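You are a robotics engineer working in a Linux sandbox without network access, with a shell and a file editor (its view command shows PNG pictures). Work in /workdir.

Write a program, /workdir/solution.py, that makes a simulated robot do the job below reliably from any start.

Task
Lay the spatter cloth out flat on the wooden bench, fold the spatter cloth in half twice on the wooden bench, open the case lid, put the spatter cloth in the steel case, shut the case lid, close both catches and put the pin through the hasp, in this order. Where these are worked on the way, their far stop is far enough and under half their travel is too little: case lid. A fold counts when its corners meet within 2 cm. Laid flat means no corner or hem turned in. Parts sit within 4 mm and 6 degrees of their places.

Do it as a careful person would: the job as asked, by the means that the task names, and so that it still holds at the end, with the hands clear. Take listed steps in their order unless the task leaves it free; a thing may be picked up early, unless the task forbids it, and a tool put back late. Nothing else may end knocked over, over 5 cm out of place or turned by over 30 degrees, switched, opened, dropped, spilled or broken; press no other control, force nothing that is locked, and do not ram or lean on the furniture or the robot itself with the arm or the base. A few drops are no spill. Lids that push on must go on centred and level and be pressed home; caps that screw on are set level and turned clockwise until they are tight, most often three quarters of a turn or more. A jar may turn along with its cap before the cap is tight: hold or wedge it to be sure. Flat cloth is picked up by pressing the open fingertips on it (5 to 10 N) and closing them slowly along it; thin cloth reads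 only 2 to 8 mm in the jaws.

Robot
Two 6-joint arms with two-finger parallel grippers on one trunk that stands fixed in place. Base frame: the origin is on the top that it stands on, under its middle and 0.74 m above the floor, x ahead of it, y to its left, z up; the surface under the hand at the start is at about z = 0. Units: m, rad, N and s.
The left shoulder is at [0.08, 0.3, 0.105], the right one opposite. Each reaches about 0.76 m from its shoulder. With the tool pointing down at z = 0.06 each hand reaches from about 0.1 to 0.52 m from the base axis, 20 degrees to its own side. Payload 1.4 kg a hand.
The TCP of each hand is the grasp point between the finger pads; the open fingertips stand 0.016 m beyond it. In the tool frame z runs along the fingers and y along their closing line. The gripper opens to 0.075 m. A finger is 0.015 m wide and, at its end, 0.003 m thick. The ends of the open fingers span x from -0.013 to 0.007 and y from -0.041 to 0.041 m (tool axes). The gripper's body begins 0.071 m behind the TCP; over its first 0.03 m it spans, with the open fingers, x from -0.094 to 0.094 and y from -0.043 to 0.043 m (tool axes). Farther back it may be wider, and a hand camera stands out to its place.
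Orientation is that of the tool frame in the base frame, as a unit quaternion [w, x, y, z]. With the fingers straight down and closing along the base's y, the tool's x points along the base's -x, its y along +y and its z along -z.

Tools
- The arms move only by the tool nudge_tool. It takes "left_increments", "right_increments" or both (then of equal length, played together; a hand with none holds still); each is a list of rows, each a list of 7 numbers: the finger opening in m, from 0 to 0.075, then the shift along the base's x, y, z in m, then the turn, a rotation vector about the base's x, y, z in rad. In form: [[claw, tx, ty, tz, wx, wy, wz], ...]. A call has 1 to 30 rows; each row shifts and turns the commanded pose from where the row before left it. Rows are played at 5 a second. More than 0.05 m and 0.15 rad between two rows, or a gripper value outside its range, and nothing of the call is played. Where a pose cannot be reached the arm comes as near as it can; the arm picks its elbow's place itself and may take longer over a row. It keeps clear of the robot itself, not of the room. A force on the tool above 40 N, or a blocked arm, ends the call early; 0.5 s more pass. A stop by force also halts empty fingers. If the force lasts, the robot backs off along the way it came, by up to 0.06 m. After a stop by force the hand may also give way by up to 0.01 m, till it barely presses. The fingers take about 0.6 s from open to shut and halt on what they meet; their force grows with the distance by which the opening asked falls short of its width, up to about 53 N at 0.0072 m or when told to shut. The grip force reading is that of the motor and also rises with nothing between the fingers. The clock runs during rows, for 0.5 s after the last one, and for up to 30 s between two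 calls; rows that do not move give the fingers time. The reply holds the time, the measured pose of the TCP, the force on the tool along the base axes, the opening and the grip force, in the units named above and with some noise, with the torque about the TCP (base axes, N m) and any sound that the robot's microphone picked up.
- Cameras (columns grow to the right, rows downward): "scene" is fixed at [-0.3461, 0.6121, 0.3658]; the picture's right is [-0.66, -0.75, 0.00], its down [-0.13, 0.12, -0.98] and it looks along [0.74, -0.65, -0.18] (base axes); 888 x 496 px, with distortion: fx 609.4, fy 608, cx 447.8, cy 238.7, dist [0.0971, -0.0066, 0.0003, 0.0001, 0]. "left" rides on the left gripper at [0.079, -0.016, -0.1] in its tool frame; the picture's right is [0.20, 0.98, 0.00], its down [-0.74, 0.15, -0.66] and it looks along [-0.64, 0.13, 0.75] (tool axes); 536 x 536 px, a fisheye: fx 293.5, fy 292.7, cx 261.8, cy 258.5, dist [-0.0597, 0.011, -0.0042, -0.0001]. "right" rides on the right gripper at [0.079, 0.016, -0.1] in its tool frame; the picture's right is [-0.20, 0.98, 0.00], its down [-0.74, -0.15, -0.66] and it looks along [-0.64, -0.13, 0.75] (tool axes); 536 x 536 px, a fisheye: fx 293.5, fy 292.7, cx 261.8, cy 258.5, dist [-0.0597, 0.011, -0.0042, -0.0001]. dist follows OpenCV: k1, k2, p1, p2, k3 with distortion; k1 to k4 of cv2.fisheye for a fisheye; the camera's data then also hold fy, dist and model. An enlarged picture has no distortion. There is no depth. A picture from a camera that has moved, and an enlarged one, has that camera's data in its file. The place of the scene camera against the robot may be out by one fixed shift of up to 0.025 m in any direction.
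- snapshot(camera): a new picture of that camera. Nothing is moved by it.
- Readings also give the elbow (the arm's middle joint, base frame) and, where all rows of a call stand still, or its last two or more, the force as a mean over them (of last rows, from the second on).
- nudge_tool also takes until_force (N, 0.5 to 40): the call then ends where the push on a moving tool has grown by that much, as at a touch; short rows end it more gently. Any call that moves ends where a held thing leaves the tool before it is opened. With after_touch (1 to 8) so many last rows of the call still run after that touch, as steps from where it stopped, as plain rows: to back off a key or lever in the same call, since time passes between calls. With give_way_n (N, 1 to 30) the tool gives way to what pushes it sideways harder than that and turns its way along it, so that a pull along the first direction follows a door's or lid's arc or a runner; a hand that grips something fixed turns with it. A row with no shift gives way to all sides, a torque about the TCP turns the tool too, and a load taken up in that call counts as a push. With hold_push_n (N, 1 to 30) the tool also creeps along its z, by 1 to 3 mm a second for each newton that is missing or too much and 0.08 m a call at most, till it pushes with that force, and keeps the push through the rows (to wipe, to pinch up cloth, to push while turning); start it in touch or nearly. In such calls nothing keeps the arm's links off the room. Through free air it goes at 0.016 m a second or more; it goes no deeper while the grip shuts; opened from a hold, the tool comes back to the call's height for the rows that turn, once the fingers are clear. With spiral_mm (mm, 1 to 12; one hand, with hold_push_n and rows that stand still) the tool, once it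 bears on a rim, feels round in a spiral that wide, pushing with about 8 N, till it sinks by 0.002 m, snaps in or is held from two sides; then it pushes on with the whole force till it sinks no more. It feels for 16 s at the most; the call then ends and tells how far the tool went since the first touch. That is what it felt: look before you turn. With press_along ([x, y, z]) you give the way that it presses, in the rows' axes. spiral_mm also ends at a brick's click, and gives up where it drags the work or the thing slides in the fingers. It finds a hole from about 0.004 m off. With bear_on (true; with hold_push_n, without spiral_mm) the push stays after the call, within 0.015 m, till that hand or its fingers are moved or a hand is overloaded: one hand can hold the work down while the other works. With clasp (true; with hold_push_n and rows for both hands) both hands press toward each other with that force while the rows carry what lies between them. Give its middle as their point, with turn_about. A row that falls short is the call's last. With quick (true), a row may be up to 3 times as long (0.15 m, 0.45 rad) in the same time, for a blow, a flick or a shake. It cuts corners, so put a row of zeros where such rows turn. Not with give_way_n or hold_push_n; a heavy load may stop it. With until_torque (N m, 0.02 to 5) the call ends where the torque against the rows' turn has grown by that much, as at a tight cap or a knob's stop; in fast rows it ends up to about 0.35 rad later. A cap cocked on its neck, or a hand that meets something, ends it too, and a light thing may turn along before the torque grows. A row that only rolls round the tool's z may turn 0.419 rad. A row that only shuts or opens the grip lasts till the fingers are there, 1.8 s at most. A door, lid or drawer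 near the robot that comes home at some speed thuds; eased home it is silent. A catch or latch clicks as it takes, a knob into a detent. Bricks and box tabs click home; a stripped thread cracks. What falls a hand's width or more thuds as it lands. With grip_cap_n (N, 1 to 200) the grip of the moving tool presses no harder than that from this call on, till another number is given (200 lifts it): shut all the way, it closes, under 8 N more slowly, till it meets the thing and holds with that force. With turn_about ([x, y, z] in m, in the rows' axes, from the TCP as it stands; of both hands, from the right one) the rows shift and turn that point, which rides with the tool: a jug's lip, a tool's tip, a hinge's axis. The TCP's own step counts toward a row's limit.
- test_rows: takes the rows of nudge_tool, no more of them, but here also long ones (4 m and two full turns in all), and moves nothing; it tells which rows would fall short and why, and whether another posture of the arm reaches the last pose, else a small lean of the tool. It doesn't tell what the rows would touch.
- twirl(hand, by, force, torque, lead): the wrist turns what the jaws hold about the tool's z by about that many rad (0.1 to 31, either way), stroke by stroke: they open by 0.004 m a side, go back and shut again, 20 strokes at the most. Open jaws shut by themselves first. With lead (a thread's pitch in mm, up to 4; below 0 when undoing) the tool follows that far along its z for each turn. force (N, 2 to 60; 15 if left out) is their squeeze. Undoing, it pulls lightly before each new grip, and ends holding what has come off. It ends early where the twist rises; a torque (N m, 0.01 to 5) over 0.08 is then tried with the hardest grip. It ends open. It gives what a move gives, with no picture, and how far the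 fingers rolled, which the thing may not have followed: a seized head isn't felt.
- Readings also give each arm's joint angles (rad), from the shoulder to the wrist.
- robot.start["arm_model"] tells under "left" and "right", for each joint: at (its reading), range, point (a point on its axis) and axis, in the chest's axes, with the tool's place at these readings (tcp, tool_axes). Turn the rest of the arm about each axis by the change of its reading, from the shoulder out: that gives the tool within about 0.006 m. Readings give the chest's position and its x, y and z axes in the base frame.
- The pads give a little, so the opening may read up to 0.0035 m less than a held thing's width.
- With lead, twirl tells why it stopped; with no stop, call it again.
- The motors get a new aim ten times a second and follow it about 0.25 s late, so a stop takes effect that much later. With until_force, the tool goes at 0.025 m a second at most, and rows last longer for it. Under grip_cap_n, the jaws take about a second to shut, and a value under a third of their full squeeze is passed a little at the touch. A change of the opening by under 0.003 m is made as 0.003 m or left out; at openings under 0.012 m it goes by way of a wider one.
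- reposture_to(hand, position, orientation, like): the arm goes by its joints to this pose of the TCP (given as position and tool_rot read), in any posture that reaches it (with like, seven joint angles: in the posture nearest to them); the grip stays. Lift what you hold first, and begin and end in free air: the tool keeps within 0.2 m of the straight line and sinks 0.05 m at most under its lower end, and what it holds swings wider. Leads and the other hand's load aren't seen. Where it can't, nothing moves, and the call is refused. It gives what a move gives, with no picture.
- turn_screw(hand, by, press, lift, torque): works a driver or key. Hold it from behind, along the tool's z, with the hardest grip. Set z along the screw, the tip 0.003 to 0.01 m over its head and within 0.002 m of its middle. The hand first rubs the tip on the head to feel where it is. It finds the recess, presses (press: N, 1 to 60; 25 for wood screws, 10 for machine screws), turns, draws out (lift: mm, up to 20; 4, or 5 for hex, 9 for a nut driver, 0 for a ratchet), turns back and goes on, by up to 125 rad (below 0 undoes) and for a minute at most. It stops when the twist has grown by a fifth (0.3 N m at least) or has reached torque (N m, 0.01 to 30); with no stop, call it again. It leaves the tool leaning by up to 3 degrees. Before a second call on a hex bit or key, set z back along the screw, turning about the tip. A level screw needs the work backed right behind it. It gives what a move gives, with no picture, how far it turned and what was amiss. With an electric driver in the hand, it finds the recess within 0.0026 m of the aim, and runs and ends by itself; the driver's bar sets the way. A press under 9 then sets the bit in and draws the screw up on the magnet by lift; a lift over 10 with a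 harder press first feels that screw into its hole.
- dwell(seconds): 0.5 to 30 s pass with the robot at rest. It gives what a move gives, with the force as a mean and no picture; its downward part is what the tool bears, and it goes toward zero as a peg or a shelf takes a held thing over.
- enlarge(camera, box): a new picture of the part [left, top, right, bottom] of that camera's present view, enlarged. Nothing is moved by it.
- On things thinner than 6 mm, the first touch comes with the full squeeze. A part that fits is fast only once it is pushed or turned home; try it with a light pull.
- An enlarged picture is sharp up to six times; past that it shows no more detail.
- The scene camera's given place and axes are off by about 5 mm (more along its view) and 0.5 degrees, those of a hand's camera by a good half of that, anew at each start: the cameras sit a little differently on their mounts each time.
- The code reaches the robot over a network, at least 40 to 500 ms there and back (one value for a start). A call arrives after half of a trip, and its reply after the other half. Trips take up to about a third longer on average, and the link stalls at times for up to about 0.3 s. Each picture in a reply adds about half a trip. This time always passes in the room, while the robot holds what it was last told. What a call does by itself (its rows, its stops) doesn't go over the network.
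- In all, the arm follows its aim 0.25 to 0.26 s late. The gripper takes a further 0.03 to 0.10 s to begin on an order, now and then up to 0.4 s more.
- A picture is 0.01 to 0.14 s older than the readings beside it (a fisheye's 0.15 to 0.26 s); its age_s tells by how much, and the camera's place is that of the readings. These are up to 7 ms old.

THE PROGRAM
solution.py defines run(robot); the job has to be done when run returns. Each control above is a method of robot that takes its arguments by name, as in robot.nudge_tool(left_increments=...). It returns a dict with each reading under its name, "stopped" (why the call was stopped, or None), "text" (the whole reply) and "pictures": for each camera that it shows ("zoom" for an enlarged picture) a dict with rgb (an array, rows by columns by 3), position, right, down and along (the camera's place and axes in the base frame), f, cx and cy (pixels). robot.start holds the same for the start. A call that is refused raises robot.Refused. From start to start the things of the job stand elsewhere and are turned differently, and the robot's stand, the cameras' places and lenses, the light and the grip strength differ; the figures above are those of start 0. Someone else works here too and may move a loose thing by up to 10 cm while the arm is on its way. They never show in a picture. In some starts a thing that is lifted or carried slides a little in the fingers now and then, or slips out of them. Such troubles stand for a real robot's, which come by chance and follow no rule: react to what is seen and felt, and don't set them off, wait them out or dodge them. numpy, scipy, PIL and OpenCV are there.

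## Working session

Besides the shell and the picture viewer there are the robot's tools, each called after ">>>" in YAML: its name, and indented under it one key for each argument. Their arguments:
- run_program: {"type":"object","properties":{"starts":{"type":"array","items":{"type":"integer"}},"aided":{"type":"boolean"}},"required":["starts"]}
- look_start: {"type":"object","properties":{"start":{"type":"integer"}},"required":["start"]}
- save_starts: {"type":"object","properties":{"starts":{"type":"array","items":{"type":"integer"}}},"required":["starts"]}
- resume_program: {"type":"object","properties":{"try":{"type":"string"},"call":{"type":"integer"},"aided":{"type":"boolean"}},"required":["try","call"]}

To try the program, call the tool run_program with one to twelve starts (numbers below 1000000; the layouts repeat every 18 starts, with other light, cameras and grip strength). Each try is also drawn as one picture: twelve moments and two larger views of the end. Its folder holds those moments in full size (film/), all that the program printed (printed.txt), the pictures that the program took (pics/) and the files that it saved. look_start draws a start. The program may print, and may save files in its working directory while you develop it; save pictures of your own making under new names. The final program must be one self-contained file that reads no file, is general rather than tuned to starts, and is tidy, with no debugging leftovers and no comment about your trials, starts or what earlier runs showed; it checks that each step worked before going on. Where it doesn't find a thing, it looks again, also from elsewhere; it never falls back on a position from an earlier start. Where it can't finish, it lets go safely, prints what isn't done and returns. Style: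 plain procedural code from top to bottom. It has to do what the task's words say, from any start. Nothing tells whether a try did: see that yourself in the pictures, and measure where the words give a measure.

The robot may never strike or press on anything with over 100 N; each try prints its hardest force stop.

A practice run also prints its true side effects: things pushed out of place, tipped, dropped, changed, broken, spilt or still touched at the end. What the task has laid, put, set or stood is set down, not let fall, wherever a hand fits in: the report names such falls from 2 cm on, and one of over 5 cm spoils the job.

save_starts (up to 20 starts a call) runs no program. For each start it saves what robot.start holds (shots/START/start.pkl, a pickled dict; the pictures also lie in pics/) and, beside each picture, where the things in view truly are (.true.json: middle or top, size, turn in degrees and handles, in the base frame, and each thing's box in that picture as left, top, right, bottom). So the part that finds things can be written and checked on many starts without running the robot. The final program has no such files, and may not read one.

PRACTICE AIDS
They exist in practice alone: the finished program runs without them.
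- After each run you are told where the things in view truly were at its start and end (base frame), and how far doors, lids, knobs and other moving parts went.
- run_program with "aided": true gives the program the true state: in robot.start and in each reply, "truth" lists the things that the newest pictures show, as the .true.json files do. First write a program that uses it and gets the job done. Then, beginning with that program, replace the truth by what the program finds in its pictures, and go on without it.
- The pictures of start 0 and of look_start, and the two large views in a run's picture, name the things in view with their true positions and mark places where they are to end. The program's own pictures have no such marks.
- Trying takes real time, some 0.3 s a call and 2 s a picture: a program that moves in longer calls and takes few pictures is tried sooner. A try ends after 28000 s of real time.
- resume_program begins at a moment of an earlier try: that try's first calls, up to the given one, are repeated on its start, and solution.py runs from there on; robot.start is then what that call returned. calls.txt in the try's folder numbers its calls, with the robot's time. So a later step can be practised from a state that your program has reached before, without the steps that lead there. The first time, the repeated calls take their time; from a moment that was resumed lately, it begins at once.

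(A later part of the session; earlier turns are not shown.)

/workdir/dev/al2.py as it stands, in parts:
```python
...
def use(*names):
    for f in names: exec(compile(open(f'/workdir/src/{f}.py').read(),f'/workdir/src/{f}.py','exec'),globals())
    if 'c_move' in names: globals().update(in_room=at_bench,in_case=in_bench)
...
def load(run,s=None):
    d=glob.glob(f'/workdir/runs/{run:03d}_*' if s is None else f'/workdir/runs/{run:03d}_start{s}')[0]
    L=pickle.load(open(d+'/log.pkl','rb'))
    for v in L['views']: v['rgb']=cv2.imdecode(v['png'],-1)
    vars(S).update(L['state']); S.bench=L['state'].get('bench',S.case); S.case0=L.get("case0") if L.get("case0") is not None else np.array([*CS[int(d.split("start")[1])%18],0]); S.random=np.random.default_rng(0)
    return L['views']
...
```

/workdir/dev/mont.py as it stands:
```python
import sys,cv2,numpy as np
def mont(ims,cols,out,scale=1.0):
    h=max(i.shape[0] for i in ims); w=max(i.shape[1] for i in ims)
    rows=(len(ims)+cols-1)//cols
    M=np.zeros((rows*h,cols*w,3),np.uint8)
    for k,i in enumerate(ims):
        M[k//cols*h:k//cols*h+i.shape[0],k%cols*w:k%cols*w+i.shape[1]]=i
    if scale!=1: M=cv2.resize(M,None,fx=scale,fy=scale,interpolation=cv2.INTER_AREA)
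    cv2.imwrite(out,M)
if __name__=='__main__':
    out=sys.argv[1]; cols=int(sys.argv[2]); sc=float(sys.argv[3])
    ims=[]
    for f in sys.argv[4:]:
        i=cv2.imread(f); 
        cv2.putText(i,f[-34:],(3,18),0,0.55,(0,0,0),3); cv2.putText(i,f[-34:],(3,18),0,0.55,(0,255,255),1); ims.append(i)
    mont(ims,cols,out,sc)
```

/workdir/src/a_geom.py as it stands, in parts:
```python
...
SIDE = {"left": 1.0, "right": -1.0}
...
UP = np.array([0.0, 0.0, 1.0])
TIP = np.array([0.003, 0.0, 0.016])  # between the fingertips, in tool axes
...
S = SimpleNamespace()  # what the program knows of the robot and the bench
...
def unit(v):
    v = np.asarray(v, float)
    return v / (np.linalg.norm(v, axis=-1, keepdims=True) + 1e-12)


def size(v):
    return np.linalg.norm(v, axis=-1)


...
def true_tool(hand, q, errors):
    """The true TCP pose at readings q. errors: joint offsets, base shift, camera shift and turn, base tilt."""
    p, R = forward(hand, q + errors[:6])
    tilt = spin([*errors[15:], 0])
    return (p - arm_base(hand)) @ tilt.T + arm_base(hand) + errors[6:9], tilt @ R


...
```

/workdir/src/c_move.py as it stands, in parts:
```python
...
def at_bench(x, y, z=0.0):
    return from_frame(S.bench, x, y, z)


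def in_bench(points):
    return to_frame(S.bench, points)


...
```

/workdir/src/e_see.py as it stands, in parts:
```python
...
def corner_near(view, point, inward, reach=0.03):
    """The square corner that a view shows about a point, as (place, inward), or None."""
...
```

```bash
cd /workdir && cat src/g_fold.py src/z_main.py
```

```text
# ---------------------------------------------------------------- folding

def near_corners(views, mask):
    """The two near corners of the cloth as it lies flat or folded once."""
    box = bundle(mask)[0]
    points = end_in(views, {"left": box[0], "right": box[1]}, 0.03)[0]
    way = heading(into_cloth(points))
    return {hand: dict(point=point, inward=level(way - SIDE[hand] * np.pi / 4)) for hand, point in points.items()}


def take_hem(views, mask, scoop):
    """Pinch the near corners of the flat cloth, or with `scoop` of the top layer of the folded one. True if held."""
    for tilt in (0, 0, 0.05, -0.03):
        ends = near_corners(views, mask)
        if (tilt or not push_back({hand: end["point"] for hand, end in ends.items()})) and take_corners(ends, tilt, scoop):
            return True
        views, mask = survey(middle_of(mask))
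        state("hem")  # dev
    return False


P = dict(lean=0.5, release=0.03, tuck=-0.004, inside=0.008, tilt=0.0, k=0, opening=0.05)  # dev


def end_of(views, mask, way):
    """The left and right corner of that end of the cloth from which `way` leads into it."""
    box = bundle(mask)[0]
    rough = {side: box[np.argmin(box @ (way - sign * np.cross(UP, way)))] for side, sign in SIDE.items()}
    return end_in(views, rough, 0.03)[0]


def take_end(end, insets):
    """Pinch a pleat along an end of the cloth, with each hand at its distance from the left corner. True if held."""
    way = into_cloth(end)
    points = {hand: end["left"] * [1, 1, 0] + inset * np.cross(way, UP) + (P["inside"] + P["opening"] / 2) * way for hand, inset in insets.items()}
    axes, cost = stances(points, dict.fromkeys(SIDE, heading(way)), P["opening"], P["tilt"])
    note("take_end", cost, *(x for h in SIDE for x in (in_bench(points[h]), axes[h][:, 2].round(2), axes[h][:, 0].round(2))), *map(truth_of, end.values()))  # dev
    if cost > 8:
        return False
    for hand in ("right", "left"):
        hover(hand, points[hand], axes[hand], P["opening"])
    if not pinch(points, P["k"] * way):
        let_go(SIDE)
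        return False
    return True


def fold_over(way, far_end, insets):
    """Draw the cloth along by its held end till its far end is at these corners, and turn the held end over onto it."""
    tail = P["inside"] + P["opening"]
    places = {hand: far_end["right"] * [1, 1, 0] + inset * np.cross(way, UP) for hand, inset in insets.items()}
    draw(places, -way, [(0.245 - tail, 0.08), (0.215 - tail, 0.135), (0.18 - tail, 0.13)], 0.006)
    if not all(map(holds, SIDE)):
        return False
    far_end, misfit = end_in([look(hand) for hand in SIDE], far_end, 0.05)
    back = into_cloth(far_end)
    note("far end", misfit, wrap(heading(-back) - heading(way)), *(x for c in far_end.values() for x in (in_bench(c), truth_of(c))))  # dev
    scene()  # dev
    places = {hand: far_end["right"] * [1, 1, 0] + inset * np.cross(UP, back) for hand, inset in insets.items()}
    turn_held(SIDE, heading(-back) - heading(way))
    draw(places, back, [(0.105, 0.15 - tail)], 0.01, step=0.015)
    S.held.update({hand: spin(P["lean"] * np.cross(back, UP)) @ S.held[hand] for hand in SIDE})
    draw(places, back, [(tail + 0.02, 0.06), (tail + P["tuck"], P["release"])], step=0.012)
    for hand in SIDE: look(hand); note("release", hand, tip_pose(hand)[1][:, 2], in_bench(tip_pose(hand)[0]))  # dev
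    fingers(SIDE, [0.012, 0.025, 0.04, 0.04])
    for hand in SIDE: look(hand)  # dev
    carry({hand: [tip_pose(hand)[0] - 0.03 * back + 0.025 * UP, tip_pose(hand)[0] - 0.04 * back + 0.08 * UP] for hand in SIDE}, 0.012)
    return True


def end_about(middle, way, breadth):
    return {side: middle + sign * breadth / 2 * np.cross(UP, way) for side, sign in SIDE.items()}


def fold_first(views, mask):
    """Fold the flat cloth's left half over to the right."""
    way = np.cross(away(), UP)
    end, insets = end_of(views, mask, way), {"right": 0.02, "left": CLOTH - 0.025}
    if not take_end(end, insets):
        return False
    turn_held(SIDE, heading(way) - heading(into_cloth(end)))
    x = min(out_from_robot(0.16) + CLOTH / 2, LEAFLET_X - 0.005 - CLOTH / 2)
    return fold_over(way, end_about(at_bench(x, -0.345, 0.001), -way, CLOTH), insets)


def fold_second(views, mask):
    """Fold the strip's near half over away from the robot."""
    end = end_of(views, mask, away())
    breadth = size(end["right"] - end["left"])
    insets = {"left": 0.028, "right": breadth - 0.02}
    if not take_end(end, insets):
        return False
    turn_held(SIDE, S.bench[2] - heading(into_cloth(end)))
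    y = in_bench(middle_of(mask))[1]
    return fold_over(away(), end_about(at_bench(min(out_from_robot(0.38), 0.04), y, 0.001), -away(), breadth), insets)


def is_folded(mask, length):
    """True if an outline is that of the cloth folded evenly to half its breadth and to this length."""
    sides = bundle(mask)[1]
    note("folded?", sides, mask.sum() * CELL ** 2 / sides.prod())  # dev
    even = mask.sum() * CELL ** 2 > 0.87 * sides.prod()
    return even and abs(sides[0] - length - 0.003) < 0.022 and abs(sides[1] - CLOTH / 2 - 0.005) < 0.02


def take_edge(edge, way, bite, tilt, rise=0.0):
    """Pinch all layers at a point of an edge with the right hand. True if cloth is then held."""
    point = edge * [1, 1, 0] + (bite - GAP) / 2 * way + rise * UP
    R, cost = stance("right", point, heading(way), bite + GAP, tilt)
    note("take_edge", cost, R[:, 2])  # dev
    if cost > 6:
        return False
    hover("right", point, R, bite + GAP)
    if is_bare(look("right"), edge + 0.02 * way):
        return False
    if not pinch({"right": point}):
        let_go(["right"])
    return holds("right") and S.grip["right"] == 0


def fold_twice():
    """Lay the cloth flat and fold it twice, anew from where it is not as it should be."""
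    for _ in range(4):
        views, mask = lay_flat()
        for scoop in (False, True, True):
            if not take_hem(views, mask, scoop):
                break
            fold_first()
            views, mask = survey(lane_middle())
            state("fold1")  # dev
            if is_folded(mask, CLOTH):
                break
        for tilt in (0.09, 0.12, 0.06, 0.15):
            if not is_folded(mask, CLOTH):
                break
            fold_second(views, mask, tilt)
            views, mask = survey(middle_of(mask))
            state("fold2")  # dev
        if is_folded(mask, CLOTH / 2):
            return
    raise Failed("the folds are not even")


# ---------------------------------------------------------------- putting the cloth in the case

def lay_in_case(length):
    """Carry the packet, held by its crease, over the open case and lay it on the floor from the hinge on."""
    way, drop = level(S.case[2] - np.pi / 2), length - BITE
    far, upright = {"right": at_case(0, length / 2 + 0.005, 0.004)}, S.held["right"]
    carry({"right": [tip_pose("right")[0] * [1, 1, 0] + (drop + 0.11) * UP]}, step=0.015)
    scene()  # dev
    draw(far, way, [(0.15, drop + 0.11), (0.05, drop + 0.1), (0.005, drop + 0.05), (0, drop + 0.012)], 0.004, step=0.015)
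    scene(); look("right")  # dev
    S.held["right"] = spin(0.35 * np.cross(UP, way)) @ upright
    draw(far, way, [(0.008, drop - 0.012), (0.05, drop - 0.035), (drop - 0.03, 0.05), (drop + 0.004, 0.022)], step=0.012)
    look("right")  # dev
    fingers(["right"], [0.016, 0.035, 0.055, 0.055])
    look("right")  # dev
    shift(["right"], 0.03 * UP - 0.06 * tip_pose("right")[1][:, 2], 0.015)


def lies_in_case():
    """True if views from above show cloth on the case's floor and none on or over its walls."""
    x, y = np.meshgrid(*[np.arange(-0.14, 0.14, 0.002)] * 2)
    ring, views = np.maximum(abs(x), abs(y)), []
    for _ in range(2):
        views.append(look_over("right", square(at_case(0, 0, 0.004), 0.2), views, 0.3))
    orange = np.min([sample(view, (orangeness(view) > 0.5) | (unhidden(view) == 0), at_case(x, y, 0.05)) for view in views], 0)
    seen = np.max([sample(view, unhidden(view), at_case(x, y, 0.05)) for view in views], 0)
    inside, over = ((orange * seen)[where].sum() * 0.002 ** 2 for where in (ring < 0.1, ring > 0.107))
    state("stowed"); note("in case", inside, over)  # dev
    return inside > 0.008 and over < 0.0001


def stow():
    for tilt in (0.14, 0.1, 0.18, 0.14):
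        box, sides = bundle(survey(lane_middle())[1])
        crease, way = (box[1] + box[2]) / 2, unit(box[0] - box[1])
        if take_edge(crease, way, 0.045, tilt, 0.003):
            turn_held(["right"], S.case[2] + np.pi / 2 - heading(way))
            lay_in_case(sides[0])
            if lies_in_case():
                return
    raise Failed("the cloth is not in the case")


# ---------------------------------------------------------------- the job

def get_ready():
    find_case()
    S.near = {hand: near_edge(hand) for hand in SIDE}
    clear_lane()


def run(robot):
    begin(robot)
    steps = [(get_ready, "find the things"), (fold_twice, "lay the cloth flat and fold it twice"),
             (open_lid, "open the lid"), (stow, "put the cloth in the case"), (shut_lid, "shut the lid"),
             (close_catches, "close the catches"), (pin_the_hasp, "put the pin through the hasp")]
    try:
        while steps:
            steps[0][0]()
            steps.pop(0)
        for hand in SIDE:
            park(hand)
        print("Done.")
    except (Failed, robot.Refused) as why:
        print(f"Stopped: {why}. Not done: {', '.join(name for _, name in steps) or 'nothing'}.")
        put_down()
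```

```bash
cd /workdir && cat /tmp/r1.py; cat /tmp/g.py; cat /tmp/s5.py; cat dev/v31.py; cat dev/al2.py; ls runs | tail -30 | tr '\n' ' '
```

```text
import sys,re,glob,numpy as np
for run in sys.argv[1:]:
  for d in sorted(glob.glob(f'/workdir/runs/{run}_start*')):
    L=open(d+'/log.txt').read().split('\n'); k=[i for i,l in enumerate(L) if '] ridge1' in l]
    if not k: continue
    print('==',d[-12:],L[k[0]].split('] ')[1]); n=0
    for l in L[k[0]:]:
        if 'STATE fold1' in l:
            c=np.array(eval(re.search(r'(\[\[.*\]\])',l)[1]))*1000; print('   END c1-c0',(c[1]-c[0]).round(),'c2-c3',(c[2]-c[3]).round()); break
        m=re.search(r'view (\d+) (\S+) (\S+) (\[\[.*\]\])',l)
        if m and 'pinch' in m[3] and m[2]=='right':
            c=np.array(eval(m[4]))*1000; print('   corners',c[:,:2].round().astype(int).tolist(),'mid l',((c[0]+c[1])/2)[:2],'mid r',((c[2]+c[3])/2)[:2])
        m=re.search(r'ridge1/pinch(\S*) (.) (\d+) tip (\S+) F (\S+) w (\S+)',l)
        if m and m[1] in('','/bear_down'): print('   ',m[1][:5],m[2],m[3],(np.array(eval(m[4]))*1000).round(),m[5],m[6])
exec(open('/workdir/dev/fake.py').read().split("if __name__")[0])
exec(compile(open('/workdir/solution.py').read(),'/workdir/solution.py','exec')); os.chdir('/tmp')
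import re
cal=pickle.load(open('/workdir/dev/cal2.pkl','rb'))
for n in map(int,sys.argv[2:]):
    TXT.clear(); f=Fake(n); f.truth.append(dict(name='steel case',top=[*CS[n],0],yaw=0)); D.case0=None; robot=Proxy(f); begin(robot); D.start=n
    S.case=S.bench=np.array([*CS[n],0.]); S.errors={h:np.array(cal[n if n in cal else 0][h]) for h in SIDE}
    for h in SIDE: park(h)
    S.near={h:near_edge(h) for h in SIDE}
    t=time.time()
    try: exec(open(sys.argv[1]).read())
    except Exception: traceback.print_exc()
    print(n,'sim',round(f.t),'cpu',round(time.time()-t))
    for l in TXT:
        if '    ' not in l[:32] and not re.search('view|span|pinched|corner_near|bottom|STATE|pin\\?',l): print(re.sub(r'^\[[^]]*\]','',l)[:150])
def holds(h): return True
def fakemask(x0,x1,y0,y1):
    m=np.zeros((len(MAP_X),len(MAP_Y)),np.uint8); m[np.ix_((MAP_X>x0)&(MAP_X<x1),(MAP_Y>y0)&(MAP_Y<y1))]=1; return m
x1=min(out_from_robot(.44),.11)
true_corners=lambda:at_bench(np.array([x1-.3,x1,x1,x1-.3]),np.array([-.18,-.18,-.483,-.483]))
print(ridge1(.06,.6,.016)); park('left')
x0=min(out_from_robot(.445),.105)-.21
true_corners=lambda:at_bench(np.array([x0+.15]*4),np.array([-.18,-.18,-.483,-.483]))
for k in 'BD': note('K',k); ridge2(k,False,[],fakemask(x0,x0+.15,-.483,-.18))
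x0=out_from_robot(.26)
true_corners=lambda:at_bench(np.array([x0+.15]*4),np.array([-.33]*4))
note('REGRIP'); regrip('edge',False,[],fakemask(x0,x0+.15,-.48,-.33),None)
exec(open('/workdir/dev/al2.py').read()); use('b_calib','c_move','d_hold','e_see')
ims=[]
for a in sys.argv[2:]:
    run,s=map(int,a.split(':')); V=load(run,s)
    for i,v in enumerate(V):
        if sys.argv[1] in v['where'] and v['where'][-1]=='pinch' and v['grip']<.02:
            im=cv2.resize(bgr(v)[60:330,90:450],(316,237),interpolation=cv2.INTER_AREA); R=true_tool(v['hand'],v['q'],S.errors[v['hand']])[1]
            cv2.putText(im,f"{a} {v['hand'][0]} {1000*v['grip']:.1f} x{R[1,0]:+.1f} z{R[1,2]:+.2f} t{np.degrees(R[2,1]*np.sign(R[0,1])):+.1f}",(3,20),0,.55,(0,255,255),2); ims.append(im)
mont(ims,6,'/workdir/dev/a.png',1.0)
import sys,glob,json,os,pickle,time
sys.path.insert(0,'/workdir/dev')
from mont import mont
def use(*names):
    for f in names: exec(compile(open(f'/workdir/src/{f}.py').read(),f'/workdir/src/{f}.py','exec'),globals())
    if 'c_move' in names: globals().update(in_room=at_bench,in_case=in_bench)
def note(*a): pass
use('a_geom')
np.set_printoptions(suppress=True,precision=4,linewidth=170)
def oldshots(d):
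    out=[]; last=None
    for e in pickle.load(open(d+'/log.pkl','rb')):
        if 'left_position' in e: last=e
        if 'rgb' in e and e['cam'] in SIDE:
            c=dict(e['pictures'][e['cam']]); c.update(rgb=e['rgb'],hand=e['cam'],q=read_joints(last,e['cam']),grip=last[e['cam']+'_grip_width'],tag=e['tag'],truth=e.get('truth')); out.append(c)
    return out
def startpkl(s): return pickle.load(open(f'/workdir/shots/{s}/start.pkl','rb'))
CS=[(.37,.095),(.32,.095),(.32,.095),(.37,.045),(.42,.095),(.32,.095),(.42,.095),(.42,.045),(.32,.145),(.37,.095),(.42,.095),(.32,.095),(.42,.045),(.37,.145),(.32,.095),(.32,.095),(.32,.145),(.32,.195)]
def load(run,s=None):
    d=glob.glob(f'/workdir/runs/{run:03d}_*' if s is None else f'/workdir/runs/{run:03d}_start{s}')[0]
    L=pickle.load(open(d+'/log.pkl','rb'))
    for v in L['views']: v['rgb']=cv2.imdecode(v['png'],-1)
    vars(S).update(L['state']); S.bench=L['state'].get('bench',S.case); S.case0=L.get("case0") if L.get("case0") is not None else np.array([*CS[int(d.split("start")[1])%18],0]); S.random=np.random.default_rng(0)
    return L['views']
def bgr(v,label=''):
    im=v['rgb'][...,::-1].copy()
    if label: cv2.putText(im,str(label),(3,20),0,0.6,(0,0,0),4); cv2.putText(im,str(label),(3,20),0,0.6,(0,255,255),1)
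    return im
def dots(im,v,P,col=(255,0,255),r=2):
    for u in project(v,np.reshape(P,(-1,3))):
        if np.isfinite(u).all() and abs(u).max()<5000: cv2.circle(im,tuple(u.round().astype(int)),r,col,-1)
    return im
def to_map(P):
    l=in_case(P); return np.stack([(l[...,1]-MAP_Y[0])/CELL,(l[...,0]-MAP_X[0])/CELL],-1)
def topview(v,mask=None,corners=(),label='',s=None,box=(-.26,.16,-.56,-.12)):
    im=sample(v,v['rgb'],map_points())[...,::-1].astype(np.uint8).copy()
    if mask is not None: cv2.drawContours(im,[outline(mask)],-1,(255,255,255),1)
    a=((np.array(box[:2])-MAP_X[0])/CELL).round().astype(int); b=((np.array(box[2:])-MAP_Y[0])/CELL).round().astype(int)
    im=im[a[0]:a[1],b[0]:b[1]][::-1,::-1].copy()
    px=lambda P:tuple((np.array([b[1]-1,a[1]-1])-to_map(P)).round().astype(int))
    for c in corners:
        for e in c['edges']: cv2.line(im,px(c['point']),px(c['point']+e['along']*e['run']),(0,255,0),1)
        cv2.putText(im,f"{c['doubt']:.1f}",px(c['point']-c['inward']*0.02),0,0.5,(0,0,0),2)
    t=v['truth'].get('spatter cloth')
    if t and s is not None:
        for k,c in enumerate(np.array(t['own_corners'])-[*CS[s%18],0]):
            p=px(in_room(*c)); cv2.circle(im,p,2,(255,0,0),-1); cv2.putText(im,str(k),p,0,0.5,(255,0,0),2)
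        label=f"{label} {t['lies_open']} {t['top_z']}"
    cv2.putText(im,str(label),(5,20),0,0.6,(0,0,0),4); cv2.putText(im,str(label),(5,20),0,0.6,(255,255,255),1)
    return im
028_start118 028_start120 028_start121 028_start125 029_start116 030_start109 031_start108 031_start109 031_start110 031_start111 031_start112 031_start115 031_start116 031_start117 031_start118 031_start120 031_start121 031_start125 032_start0 032_start10 032_start108 032_start112 032_start115 032_start116 032_start118 032_start12 032_start17 032_start4 032_start7 032_start8 
```

```bash
cd /workdir && cat src/h_case.py
```

```text
# ---------------------------------------------------------------- the lid and the catches

HINGE, HANDLE = np.array([0, 0.115, 0.05]), np.array([0, -0.065, 0.081])  # in the case's frame, when shut
LID_STOP = np.radians(102)
CATCH_PIVOT, CATCH_TAB = np.array([0, -0.118, 0.015]), np.array([0, -0.135, 0.0625])
CATCH_OPEN, CATCH_X = np.radians(50), (-0.07, 0.07)


def swung(points, pivot, angle):
    """Where points of the case lie in the room when turned by angles about an axis along the hinge."""
    return at_case(*np.moveaxis((turn(0, angle) @ (points - pivot)[..., None])[..., 0] + pivot, -1, 0))


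def best_path(hand, options, grip, **room):
    """Of several (cost, fingertip places, tool axes), the one that leaves the arm the most room."""
    costs = []
    for cost, tips, R in options:
        q = joints_at(hand, np.r_[tips, tips - 0.045 * R[:, :, 2]], np.r_[R, R])
        costs.append(cost + np.nan_to_num(strain(hand, q, grip, **room) + 0.03 * (q[:, 4:] ** 2).sum(1), nan=1e6).max())
    note("best_path", hand, min(costs), options[np.argmin(costs)][2][0][:, 2], options[np.argmin(costs)][2][0][:, 0])  # dev
    if min(costs) > 6:
        raise Failed("a place is out of reach")
    return options[np.argmin(costs)][1:]


def swing_lid(first, last):
    """Take the lid's handle with the left hand and swing it from one angle to another. True if the hand kept it."""
    angles, options = np.linspace(first, last, 30), []
    for x, lean, share in itertools.product((0, 0.02), np.arange(-0.4, 1.01, 0.1), (0.7, 0.6, 0.5)):
        R = turn(2, S.case[2]) @ turn(0, -share * angles) @ hand_axes(0, lean)
        options.append((5 * x + lean ** 2 + (0.7 - share) ** 2, swung(HANDLE + [x, 0, 0], HINGE, -angles) + 0.011 * R[:, :, 2], R))
    tips, R = best_path("left", options, 0.012, case=False)
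    travel("left", joints_at("left", tips[0] - 0.045 * R[0, :, 2], R[0]), grip=0.032)
    look("left")  # dev
    go("left", tips[0] - 0.018 * R[0, :, 2], R[0], step=0.02)
    settle({"left": tips[0] - 0.018 * R[0, :, 2]}, 0.002)
    shift(["left"], 0.018 * R[0, :, 2], 0.01)
    settle({"left": tips[0]}, 0.003)
    fingers(["left"], [0] * 6, grip_cap_n=15)
    look("left")  # dev
    path = joints_at("left", tips, R)
    kept = 0.004 < width("left") < 0.02 and not follow({"left": path[:26]}, 0.015) and not follow({"left": path[25:]}, 0.005)
    kept = kept and 0.004 < width("left") < 0.02
    note("lid", kept, tip_pose("left")[0] - tips[-1], D.truth["case lid"]["now"])  # dev
    scene()  # dev
    fingers(["left"], [0.02, 0.03, 0.03], grip_cap_n=200)
    shift(["left"], -0.045 * R[-1, :, 2], 0.02)
    return kept


def open_lid():
    for _ in range(3):
        if not locate_case("right"):
            break
        park("right")
        swing_lid(0, LID_STOP + 0.02)
        if lid_is_up():
            S.lid_open = True
            return
    raise Failed("the lid is not open")


def lid_is_up():
    """True if the green of the lid stands high behind the hinge."""
    S.lid_open, was_open = True, S.lid_open
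    park("left")
    x, y = np.meshgrid(np.linspace(-0.08, 0.08, 5), np.linspace(-0.1, -0.03, 4))
    spots = swung(np.stack([x, y, 0 * x + 0.05], -1), HINGE, -LID_STOP)
    view = look_over("right", spots, distance=0.45, from_side=True)
    S.lid_open = was_open
    green = sample(view, greenness(view["rgb"]), spots)
    note("lid up?", np.mean(green > 0.1), D.truth["case lid"]["now"])  # dev
    return np.mean(green > 0.1) > 0.6


def shut_lid():
    for _ in range(3):
        park("right")
        swing_lid(LID_STOP, -0.03)
        if not lid_is_up():
            S.lid_open = False
            if locate_case("right"):
                return
            break
    raise Failed("the lid is not shut")


def clicked():
    return "click" in S.reply["text"]


def push_catch(x):
    """Lift a catch's tab along its arc on the slanting side of the right hand's shut fingers. True if it clicks home."""
    angles, options, inward = np.linspace(CATCH_OPEN + 0.2, 0.1, 20), [], level(S.case[2] + np.pi / 2)
    tabs = swung(CATCH_TAB + [x, 0, 0], CATCH_PIVOT, angles)
    for slant, roll, bearing in itertools.product((0.7, 0.8, 0.9), np.arange(4) * np.pi / 2, (-0.2, 0, 0.2)):
        R = turn(2, heading(inward) + bearing) @ turn(1, -slant) @ turn(2, roll) @ DOWN
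        face = unit(np.cross(R[:, 2], -level(S.case[2])))
        thick = np.interp(face @ R[:, 0], [-1, 0, 1], [0.016, 0.006, 0.008])
        options.append(((slant - 0.8) ** 2 + bearing ** 2, tabs + 0.011 * R[:, 2] - thick * face, np.array([R] * len(tabs))))
    tips, R = best_path("right", options, 0, case=False)
    ready = tips[0] - 0.04 * inward + 0.015 * UP
    travel("right", joints_at("right", ready + 0.04 * UP, R[0]), grip=0, floor=0.02)
    go("right", ready, R[0], step=0.02)
    go("right", tips[0], R[0], step=0.015)
    settle({"right": tips[0]}, 0.002)
    stopped = follow({"right": joints_at("right", tips, R)}, 0.006)
    for _ in range(8):
        if clicked() or stopped or -(S.reply["right_force"] @ inward) > 15:
            break
        stopped = shift(["right"], 0.004 * inward)
    home = clicked()
    shift(["right"], -0.05 * R[0, :, 2] - 0.02 * inward)
    scene(); note("catch", home, [(k, t["now"]) for k, t in D.truth.items() if "catch" in k])  # dev
    return home or clicked()


def close_catches():
    for x in CATCH_X:
        if not (push_catch(x) or locate_case("right") and push_catch(x)):
            raise Failed("a catch did not click")


# ---------------------------------------------------------------- the pin

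HASP = (0, -0.1265, 0.054)  # the top of its hole
PIN_RADIUS, PIN_REACH = 0.0075, 0.041  # of the head; from the head's middle to the point
PIN_SLANT = 0.55


def yellowness(view):
    red, yellow = tints(view)
    return np.where(red < 0.35, yellow, 0)


def pins_in(view):
    """The pins that a view shows lying on the bench: the middle of the head, the way to the point, and a score."""
    found, (red, yellow) = [], tints(view)
    for part in blobs(yellowness(view) > 0.55, 12)[:8]:
        rim = on_plane(view, outline(part), PIN_RADIUS)
        head = on_plane(view, np.argwhere(part).mean(0)[::-1], PIN_RADIUS)
        if not 0.007 < size(rim - head).max() < 0.019:
            continue
        ways = level(np.radians(np.arange(0, 360, 1.0)))
        shank = head + ways[:, None] * np.arange(0.015, 0.038, 0.001)[:, None]
        aside = np.cross(UP, ways)[:, None]
        steel = [np.mean([sample(view, -yellow - red, shank + d * aside).mean(1) for d in ds], 0)
                 for ds in ((-0.0015, 0, 0.0015), (-0.0065,), (0.0065,))]
        score = steel[0] - np.maximum(steel[1], steel[2]).clip(0)
        best = np.argmax(score)
        near = (ways @ ways[best] > 0.96) * np.maximum(score - score[best] / 2, 0)
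        note("pin?", in_bench(head), score[best], np.degrees(heading(ways[best])), size(rim - head).max())  # dev
        if score[best] > 0.12:
            found.append(SimpleNamespace(head=head, way=unit(near @ ways), score=score[best]))
    return sorted(found, key=lambda pin: -pin.score)


def close_up(hand, point, span):
    """An enlarged picture of so wide a part of the room about a point."""
    view = dict(S.robot.start["pictures"][hand])
    view["eye"], view["axes"] = true_camera(hand, joints(hand), S.errors[hand])
    half = max(span / 2 / size(point - view["eye"]) * view["f"], 45)
    middle = np.clip(project(view, point), half, np.array(view["rgb"].shape[1::-1]) - 1 - half)
    return look(hand, [*(middle - half), *(middle + half)])


def find_pin():
    """Look for the pin where it was last, then all over the free bench."""
    places = [(0.15, 0.13, "left"), (0.17, -0.05, "left"), (0.3, -0.15, "right"), (0.3, -0.35, "right"), (0.3, 0.25, "left")]
    if S.pin is not None:
        places.insert(0, (*S.pin[:2], "left" if in_bench(S.pin)[1] > -0.16 else "right"))
    for x, y, hand in 2 * places:
        park(OTHER[hand])
        pins = [pin for pin in pins_in(look_over(hand, square([x, y, 0], 0.2), distance=0.3)) if in_bench(pin.head)[1] < FIXTURE_Y]
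        if pins:
            pin = pin_seen(hand, pins[0]) or pins[0]
            S.pin = pin.head
            return pin
    raise Failed("the pin was not found")


def pin_seen(hand, pin):
    """The pin as an enlarged picture shows it, or None if it is no longer about there."""
    pins = [p for p in pins_in(close_up(hand, pin.head + 0.015 * pin.way, 0.14)) if size(p.head - pin.head) < 0.02]
    t = D.truth["locking pin"]; note("pin", *((pins[0].head + 0.016 * pins[0].way - in_truth(t["centre"]), np.degrees(heading(pins[0].way)), t["yaw"]) if pins else ()))  # dev
    return pins[0] if pins else None


def clear_lane():
    """If the pin lies where the cloth is to be spread, take it by its shank and lay it beside the case."""
    for _ in range(3):
        pin = find_pin()
        if in_bench([pin.head, pin.head + PIN_REACH * pin.way])[:, 1].min() > LANE + CLOTH / 2 + 0.018:
            return
        point, across = (pin.head + 0.028 * pin.way) * [1, 1, 0], heading(pin.way) + np.pi / 2
        options = {hand: stance(hand, point, across, 0.025, other=False) for hand in SIDE}
        hand = min(SIDE, key=lambda h: options[h][1])
        note("clear", hand, options["left"][1], options["right"][1])  # dev
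        park(OTHER[hand])
        hover(hand, point, options[hand][0], 0.025)
        if pinch({hand: point}, push=3):
            S.pin = at_bench(max(-0.19, out_from_robot(0.15)), -0.09)
            carry({hand: [point + 0.11 * UP, S.pin + 0.11 * UP, S.pin + 0.02 * UP]})
            draw({hand: S.pin}, away(), [(0, 0.006)], step=0.008)
        let_go([hand], 0.03)


def pin_poses(hand, points, R, grip):
    """The cost of holding the pin's head at these points with these axes, and of coming down on them."""
    cost = 0
    for rise in (0, 0.05):
        q = joints_at(hand, points + 0.004 * R[..., 2] + rise * UP, R)
        cost = cost + strain(hand, q, grip, 0.01, other=False) + 0.02 * np.nan_to_num((q[..., 4:] ** 2).sum(-1))
    return cost


def slanting_grip(pin):
    """The right hand's axes for a grip in which the pin can be stood upright, and their cost."""
    R = hand_axes(heading(-pin.way), -PIN_SLANT)
    return R, pin_poses("right", pin.head, R, 0.035)


def easy_grip(pin):
    """Any hand and axes with which the pin can be picked up, and their cost."""
    skew, flip, lean = (a.ravel() for a in np.meshgrid(np.arange(-0.6, 0.61, 0.1), (0, np.pi), np.arange(-0.6, 0.61, 0.1)))
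    R = hand_axes(heading(pin.way) + skew + flip, lean)
    costs = {hand: pin_poses(hand, pin.head, R, 0.035) + 6 * skew ** 2 + lean ** 2 for hand in SIDE}
    hand = min(SIDE, key=lambda h: costs[h].min())
    return hand, R[np.argmin(costs[hand])], costs[hand].min()


def lay_pin(hand, head, way):
    """Lay the held pin on the free bench, turned for the slanting grip. Returns where."""
    x, y, yaw = (a.ravel() for a in np.meshgrid(np.arange(-0.12, 0.05, 0.03), (-0.22, -0.25, -0.28), np.arange(0, 6.3, 0.15)))
    pins = SimpleNamespace(head=at_bench(x, y, PIN_RADIUS), way=level(yaw))
    R = turn(2, yaw) @ np.array([way, [0, 1, 0] * np.sign(way[:1]) * -1, np.cross(way, [0, 1, 0]) * -np.sign(way[0])])
    cost = pin_poses(hand, pins.head, R, 0.035) + 5 * size(pins.head - at_bench(-0.04, -0.25)) ** 2
    cost += sum(slanting_grip(SimpleNamespace(head=pins.head, way=level(yaw + off)))[1] for off in (-0.2, 0, 0.2))
    k = np.argmin(np.nan_to_num(cost, nan=1e9))
    note("lay_pin", hand, in_bench(pins.head[k]), yaw[k], cost[k], R[k][:, 2])  # dev
    aim = pins.head[k] - R[k] @ head
    travel(hand, joints_at(hand, aim + 0.06 * UP, R[k]), floor=0.03)
    go(hand, aim + 0.015 * UP, R[k], step=0.015)
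    settle({hand: aim + 0.012 * UP})
    shift([hand], -0.012 * UP, 0.006)
    settle({hand: aim}, 0.0015)
    fingers([hand], [0.014, 0.018, 0.024, 0.035])
    shift([hand], 0.07 * UP, 0.02)
    return pins.head[k]


def take_pin(hand, pin, R):
    """Grip the pin by its head. Returns the head's place and the way to the point in tool axes, or None."""
    travel(hand, joints_at(hand, pin.head + 0.05 * UP, R), grip=0.035, floor=0.03)
    seen = pin_seen(hand, pin)
    if seen is None or seen.way @ pin.way < 0.9:
        return None
    R = turn(2, wrap(heading(seen.way) - heading(pin.way))) @ R
    aim = seen.head + 0.004 * R[:, 2] - 0.002 * seen.way
    go(hand, aim + 0.02 * UP, R, step=0.02)
    settle({hand: aim + 0.018 * UP}, 0.001)
    shift([hand], -0.016 * UP, 0.008)
    settle({hand: aim + 0.001 * UP}, 0.0015)
    tip, R = tip_pose(hand)
    fingers([hand], [0.026, 0.02, 0.014, 0.008, 0, 0, 0])
    look(hand)  # dev
    shift([hand], 0.07 * UP, 0.015)
    if holds_pin(hand):
        return (seen.head - tip) @ R * [1, 0, 1], unit(seen.way @ R * [1, 0, 1])
    fingers([hand], [0.035] * 2)
    return None


def holds_pin(hand):
    return 0.009 < width(hand) < 0.018


def upright(way):
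    """Tool axes, all round, with which a pin held that way points straight down."""
    yaws = np.radians(np.arange(0, 360, 10))
    return turn(2, yaws) @ spin(unit(np.cross(way, -UP) + [0, 1e-9, 0]) * np.arccos(-way[2]))


def insert_pin(hand, head, way):
    """Stand the pin over the hasp and lower it through. True if it went all the way in."""
    R = upright(way)
    hole = at_case(*HASP)
    tips = hole + 0.011 * UP - R @ head
    q = joints_at(hand, tips, R)
    centres, radii = body(hand, q, 0.03)
    close = radii + 0.008 - box_distance(to_frame(S.case, centres), [-0.112, -0.14, 0], [0.112, 0.12, 0.065])
    cost = sum(strain(hand, joints_at(hand, tips + rise * UP, R), 0.03, 0.01, case=False, other=False) for rise in (0, 0.05))
    cost += np.nan_to_num(2000 * (np.maximum(close[:, 6:], 0) ** 2).sum(1) + 0.05 * (q[:, 4:] ** 2).sum(1), nan=1e6)
    tip, R = tips[np.argmin(cost)], R[np.argmin(cost)]
    note("insert", hand, cost.min(), R[:, 2], R[:, 0])  # dev
    travel(hand, joints_at(hand, tip + 0.075 * UP, R))
    go(hand, tip + 0.04 * UP, R, step=0.015)
    settle({hand: tip + 0.036 * UP})
    if not holds_pin(hand):
        return False
    close_up(hand, hole + 0.015 * UP, 0.09)  # dev
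    for _ in range(2):  # dev
        look_over(OTHER[hand], [hole + 0.005 * UP, hole + 0.02 * UP], LOG[-2:-1] if _ else (), 0.25, True); close_up(OTHER[hand], hole + 0.015 * UP, 0.09)  # dev
    note("pin truth", in_truth(D.truth["locking pin"]["centre"]) - hole, D.truth["locking pin"].get("tilt"), D.truth["steel case"]["centre"])  # dev
    shift([hand], -0.04 * UP, 0.004, until_force=5)
    if tip_pose(hand)[0][2] > tip[2] + 0.012:
        fingers([hand], [0] * 3, hold_push_n=8, press_along=[0, 0, -1], spiral_mm=5)
    note("pin depth", tip_pose(hand)[0] - tip)  # dev
    if tip_pose(hand)[0][2] > tip[2] + 0.008:
        shift([hand], 0.05 * UP, 0.01)
        return False
    fingers([hand], [0.018, 0.03, 0.03])
    shift([hand], -0.06 * R[:, 2], 0.02)
    return True


def pin_sits():
    """True if a view from the side shows the pin's head on the hasp."""
    head = at_case(*HASP) + 0.009 * UP
    park("left")
    look_over("right", [head], distance=0.22, from_side=True)
    view = close_up("right", head, 0.09)
    for part in blobs(yellowness(view) > 0.55, 200)[:3]:
        miss = size(np.cross(rays(view, np.argwhere(part).mean(0)[::-1]), head - view["eye"]))
        note("pin sits", miss, in_truth(D.truth["locking pin"]["centre"]) - at_case(*HASP), D.truth["locking pin"].get("tilt"))  # dev
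        if miss < 0.006:
            return True
    return False


def pin_the_hasp():
    for _ in range(8):
        pin = find_pin()
        hand, (R, cost) = "right", slanting_grip(pin)
        slanting = cost < 1
        if slanting:
            locate_case(hand)
        else:
            hand, R, cost = easy_grip(pin)
        note("pin grip", hand, slanting, cost, in_bench(pin.head))  # dev
        park(OTHER[hand])
        held = take_pin(hand, pin, R)
        if held and slanting and insert_pin(hand, *held):
            if pin_sits():
                return
        elif held and holds_pin(hand):
            S.pin = lay_pin(hand, *held)
    raise Failed("the pin is not through the hasp")
```

```bash
cd /workdir && cat > /tmp/m1.py <<'EOF'
exec(open('/workdir/dev/al2.py').read()); use('b_calib','c_move','d_hold','e_see')
import re
def tc(v): return at_bench(*(np.array(v['truth']['spatter cloth']['own_corners'])-S.case0).T)
for run in (31,32):
  for d in sorted(glob.glob(f'/workdir/runs/{run:03d}_start*')):
    s=int(d.split('start')[1]); V=load(run,s)
    P=[v for v in V if 'ridge1' in v['where'] and v['where'][-1]=='pinch']
    if len(P)<4: continue
    end=[v for v in V if v.get('tag')=='fold1']
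    out=f'{run}:{s:3d}'
    for v0,v in zip(P[:2],P[2:4]):
        h=v['hand']; c=tc(v); b=in_bench(c); k=np.argsort(-SIDE[h]*b[:,1])[:2]; k=k[np.argsort(b[k,0])]
        tips=[]
        for u in (v0,v):
            p,R=true_tool(h,u['q'],S.errors[h]); tips.append(p+R@TIP)
        c0=tc(v0)
        b0=in_bench(c0[k])-in_bench(tips[0]); b1=in_bench(c[k])-in_bench(tips[1])
        seen=[corner_near(v,c[j]*[1,1,0]+.001*UP,unit((c.mean(0)-c[j])*[1,1,0])) for j in k]
        out+=f" | {h[0]} before {1000*b0[:,0].sum():+.0f} after {1000*b1[0,0]:.0f},{1000*b1[1,0]:.0f} d{1000*b1[:,0].sum():+3.0f} y{1000*b1[0,1]:+.0f},{1000*b1[1,1]:+.0f} z{1000*c[k,2].max():.0f} w{1000*v['grip']:.1f} vis "+','.join('-' if x is None else f'{1000*size((x[0]-c[j])[:2]):.0f}' for x,j in zip(seen,k))
        if end:
            e=in_bench(tc(end[0])); dd=(e[k[1]]-e[k[0]])*1000; out+=f' END {dd[0]:+.0f},{dd[1]:+.0f}'
    print(out)
EOF
python3 /tmp/m1.py
```

```text
31:108 | l before -1 after -129,136 d +7 y+20,+14 z1 w2.6 vis 4,2 END +13,-3 | r before -1 after -128,129 d +1 y-16,-25 z2 w2.6 vis 15,9 END +7,-3
31:112 | l before -3 after -129,134 d +5 y+29,+20 z1 w2.5 vis 5,17 END +7,-5 | r before +2 after -128,127 d -2 y-14,-27 z1 w2.6 vis 21,9 END +2,-8
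31:115 | l before +0 after -122,128 d +5 y+36,+24 z2 w2.5 vis 7,- END +1,-2 | r before +1 after -127,134 d +8 y-17,-27 z3 w2.3 vis 6,3 END +6,+2
31:116 | l before -3 after -124,133 d +9 y+19,+16 z9 w2.3 vis 9,1 END +6,+2 | r before -3 after -128,124 d -3 y-14,-22 z1 w2.3 vis 6,3 END +9,-4
31:118 | l before -1 after -129,133 d +3 y+23,+7 z1 w2.5 vis 3,18 END +12,-15 | r before -2 after -144,99 d-44 y-12,-29 z1 w2.3 vis 8,5 END -6,-14
32:  0 | l before -11 after -125,135 d +9 y+25,+21 z1 w2.6 vis 6,6 END +8,-19 | r before -2 after -137,118 d-20 y-16,-25 z1 w2.4 vis 17,7 END -14,-39
32: 10 | l before -6 after -130,134 d +4 y+17,+11 z1 w2.2 vis 4,14 END +9,-15 | r before -6 after -112,112 d -1 y-21,-32 z1 w2.4 vis 16,5 END -9,-23
32:108 | l before -6 after -122,135 d+14 y+30,+3 z1 w2.6 vis 3,2 END +9,-16 | r before -6 after -116,108 d -9 y-11,-41 z3 w2.6 vis 22,10 END -13,-25
32:112 | l before -3 after -128,134 d +5 y+22,+19 z1 w2.0 vis 6,- END +9,+11 | r before -7 after -109,122 d+13 y-19,-27 z1 w2.5 vis 9,9 END +54,-24
32:118 | l before -5 after -123,128 d +6 y+27,+23 z1 w2.2 vis 5,- END -20,-22 | r before -7 after -143,130 d-14 y-7,-18 z1 w1.8 vis 11,9 END +11,-10
32: 12 | l before -9 after -142,113 d-28 y+24,+31 z1 w2.2 vis 8,- END -7,+0 | r before -11 after -141,127 d-14 y-17,-17 z1 w1.8 vis 16,3 END +9,-1
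32: 17 | l before -5 after -128,133 d +4 y+19,+12 z1 w2.6 vis 4,4 END +6,+0 | r before -7 after -129,131 d +1 y-13,-20 z1 w2.6 vis 5,4 END +7,-2
32:  4 | l before -8 after -130,121 d -9 y+27,+16 z1 w12.4 vis 4,- END -17,-12 | r before -4 after -143,108 d-36 y-12,-25 z1 w2.3 vis 10,4 END -34,-15
32:  7 | l before -8 after -144,106 d-39 y+43,+36 z1 w2.0 vis -,34 | r before -6 after -137,162 d+24 y-17,-15 z2 w0.0 vis 8,12
```

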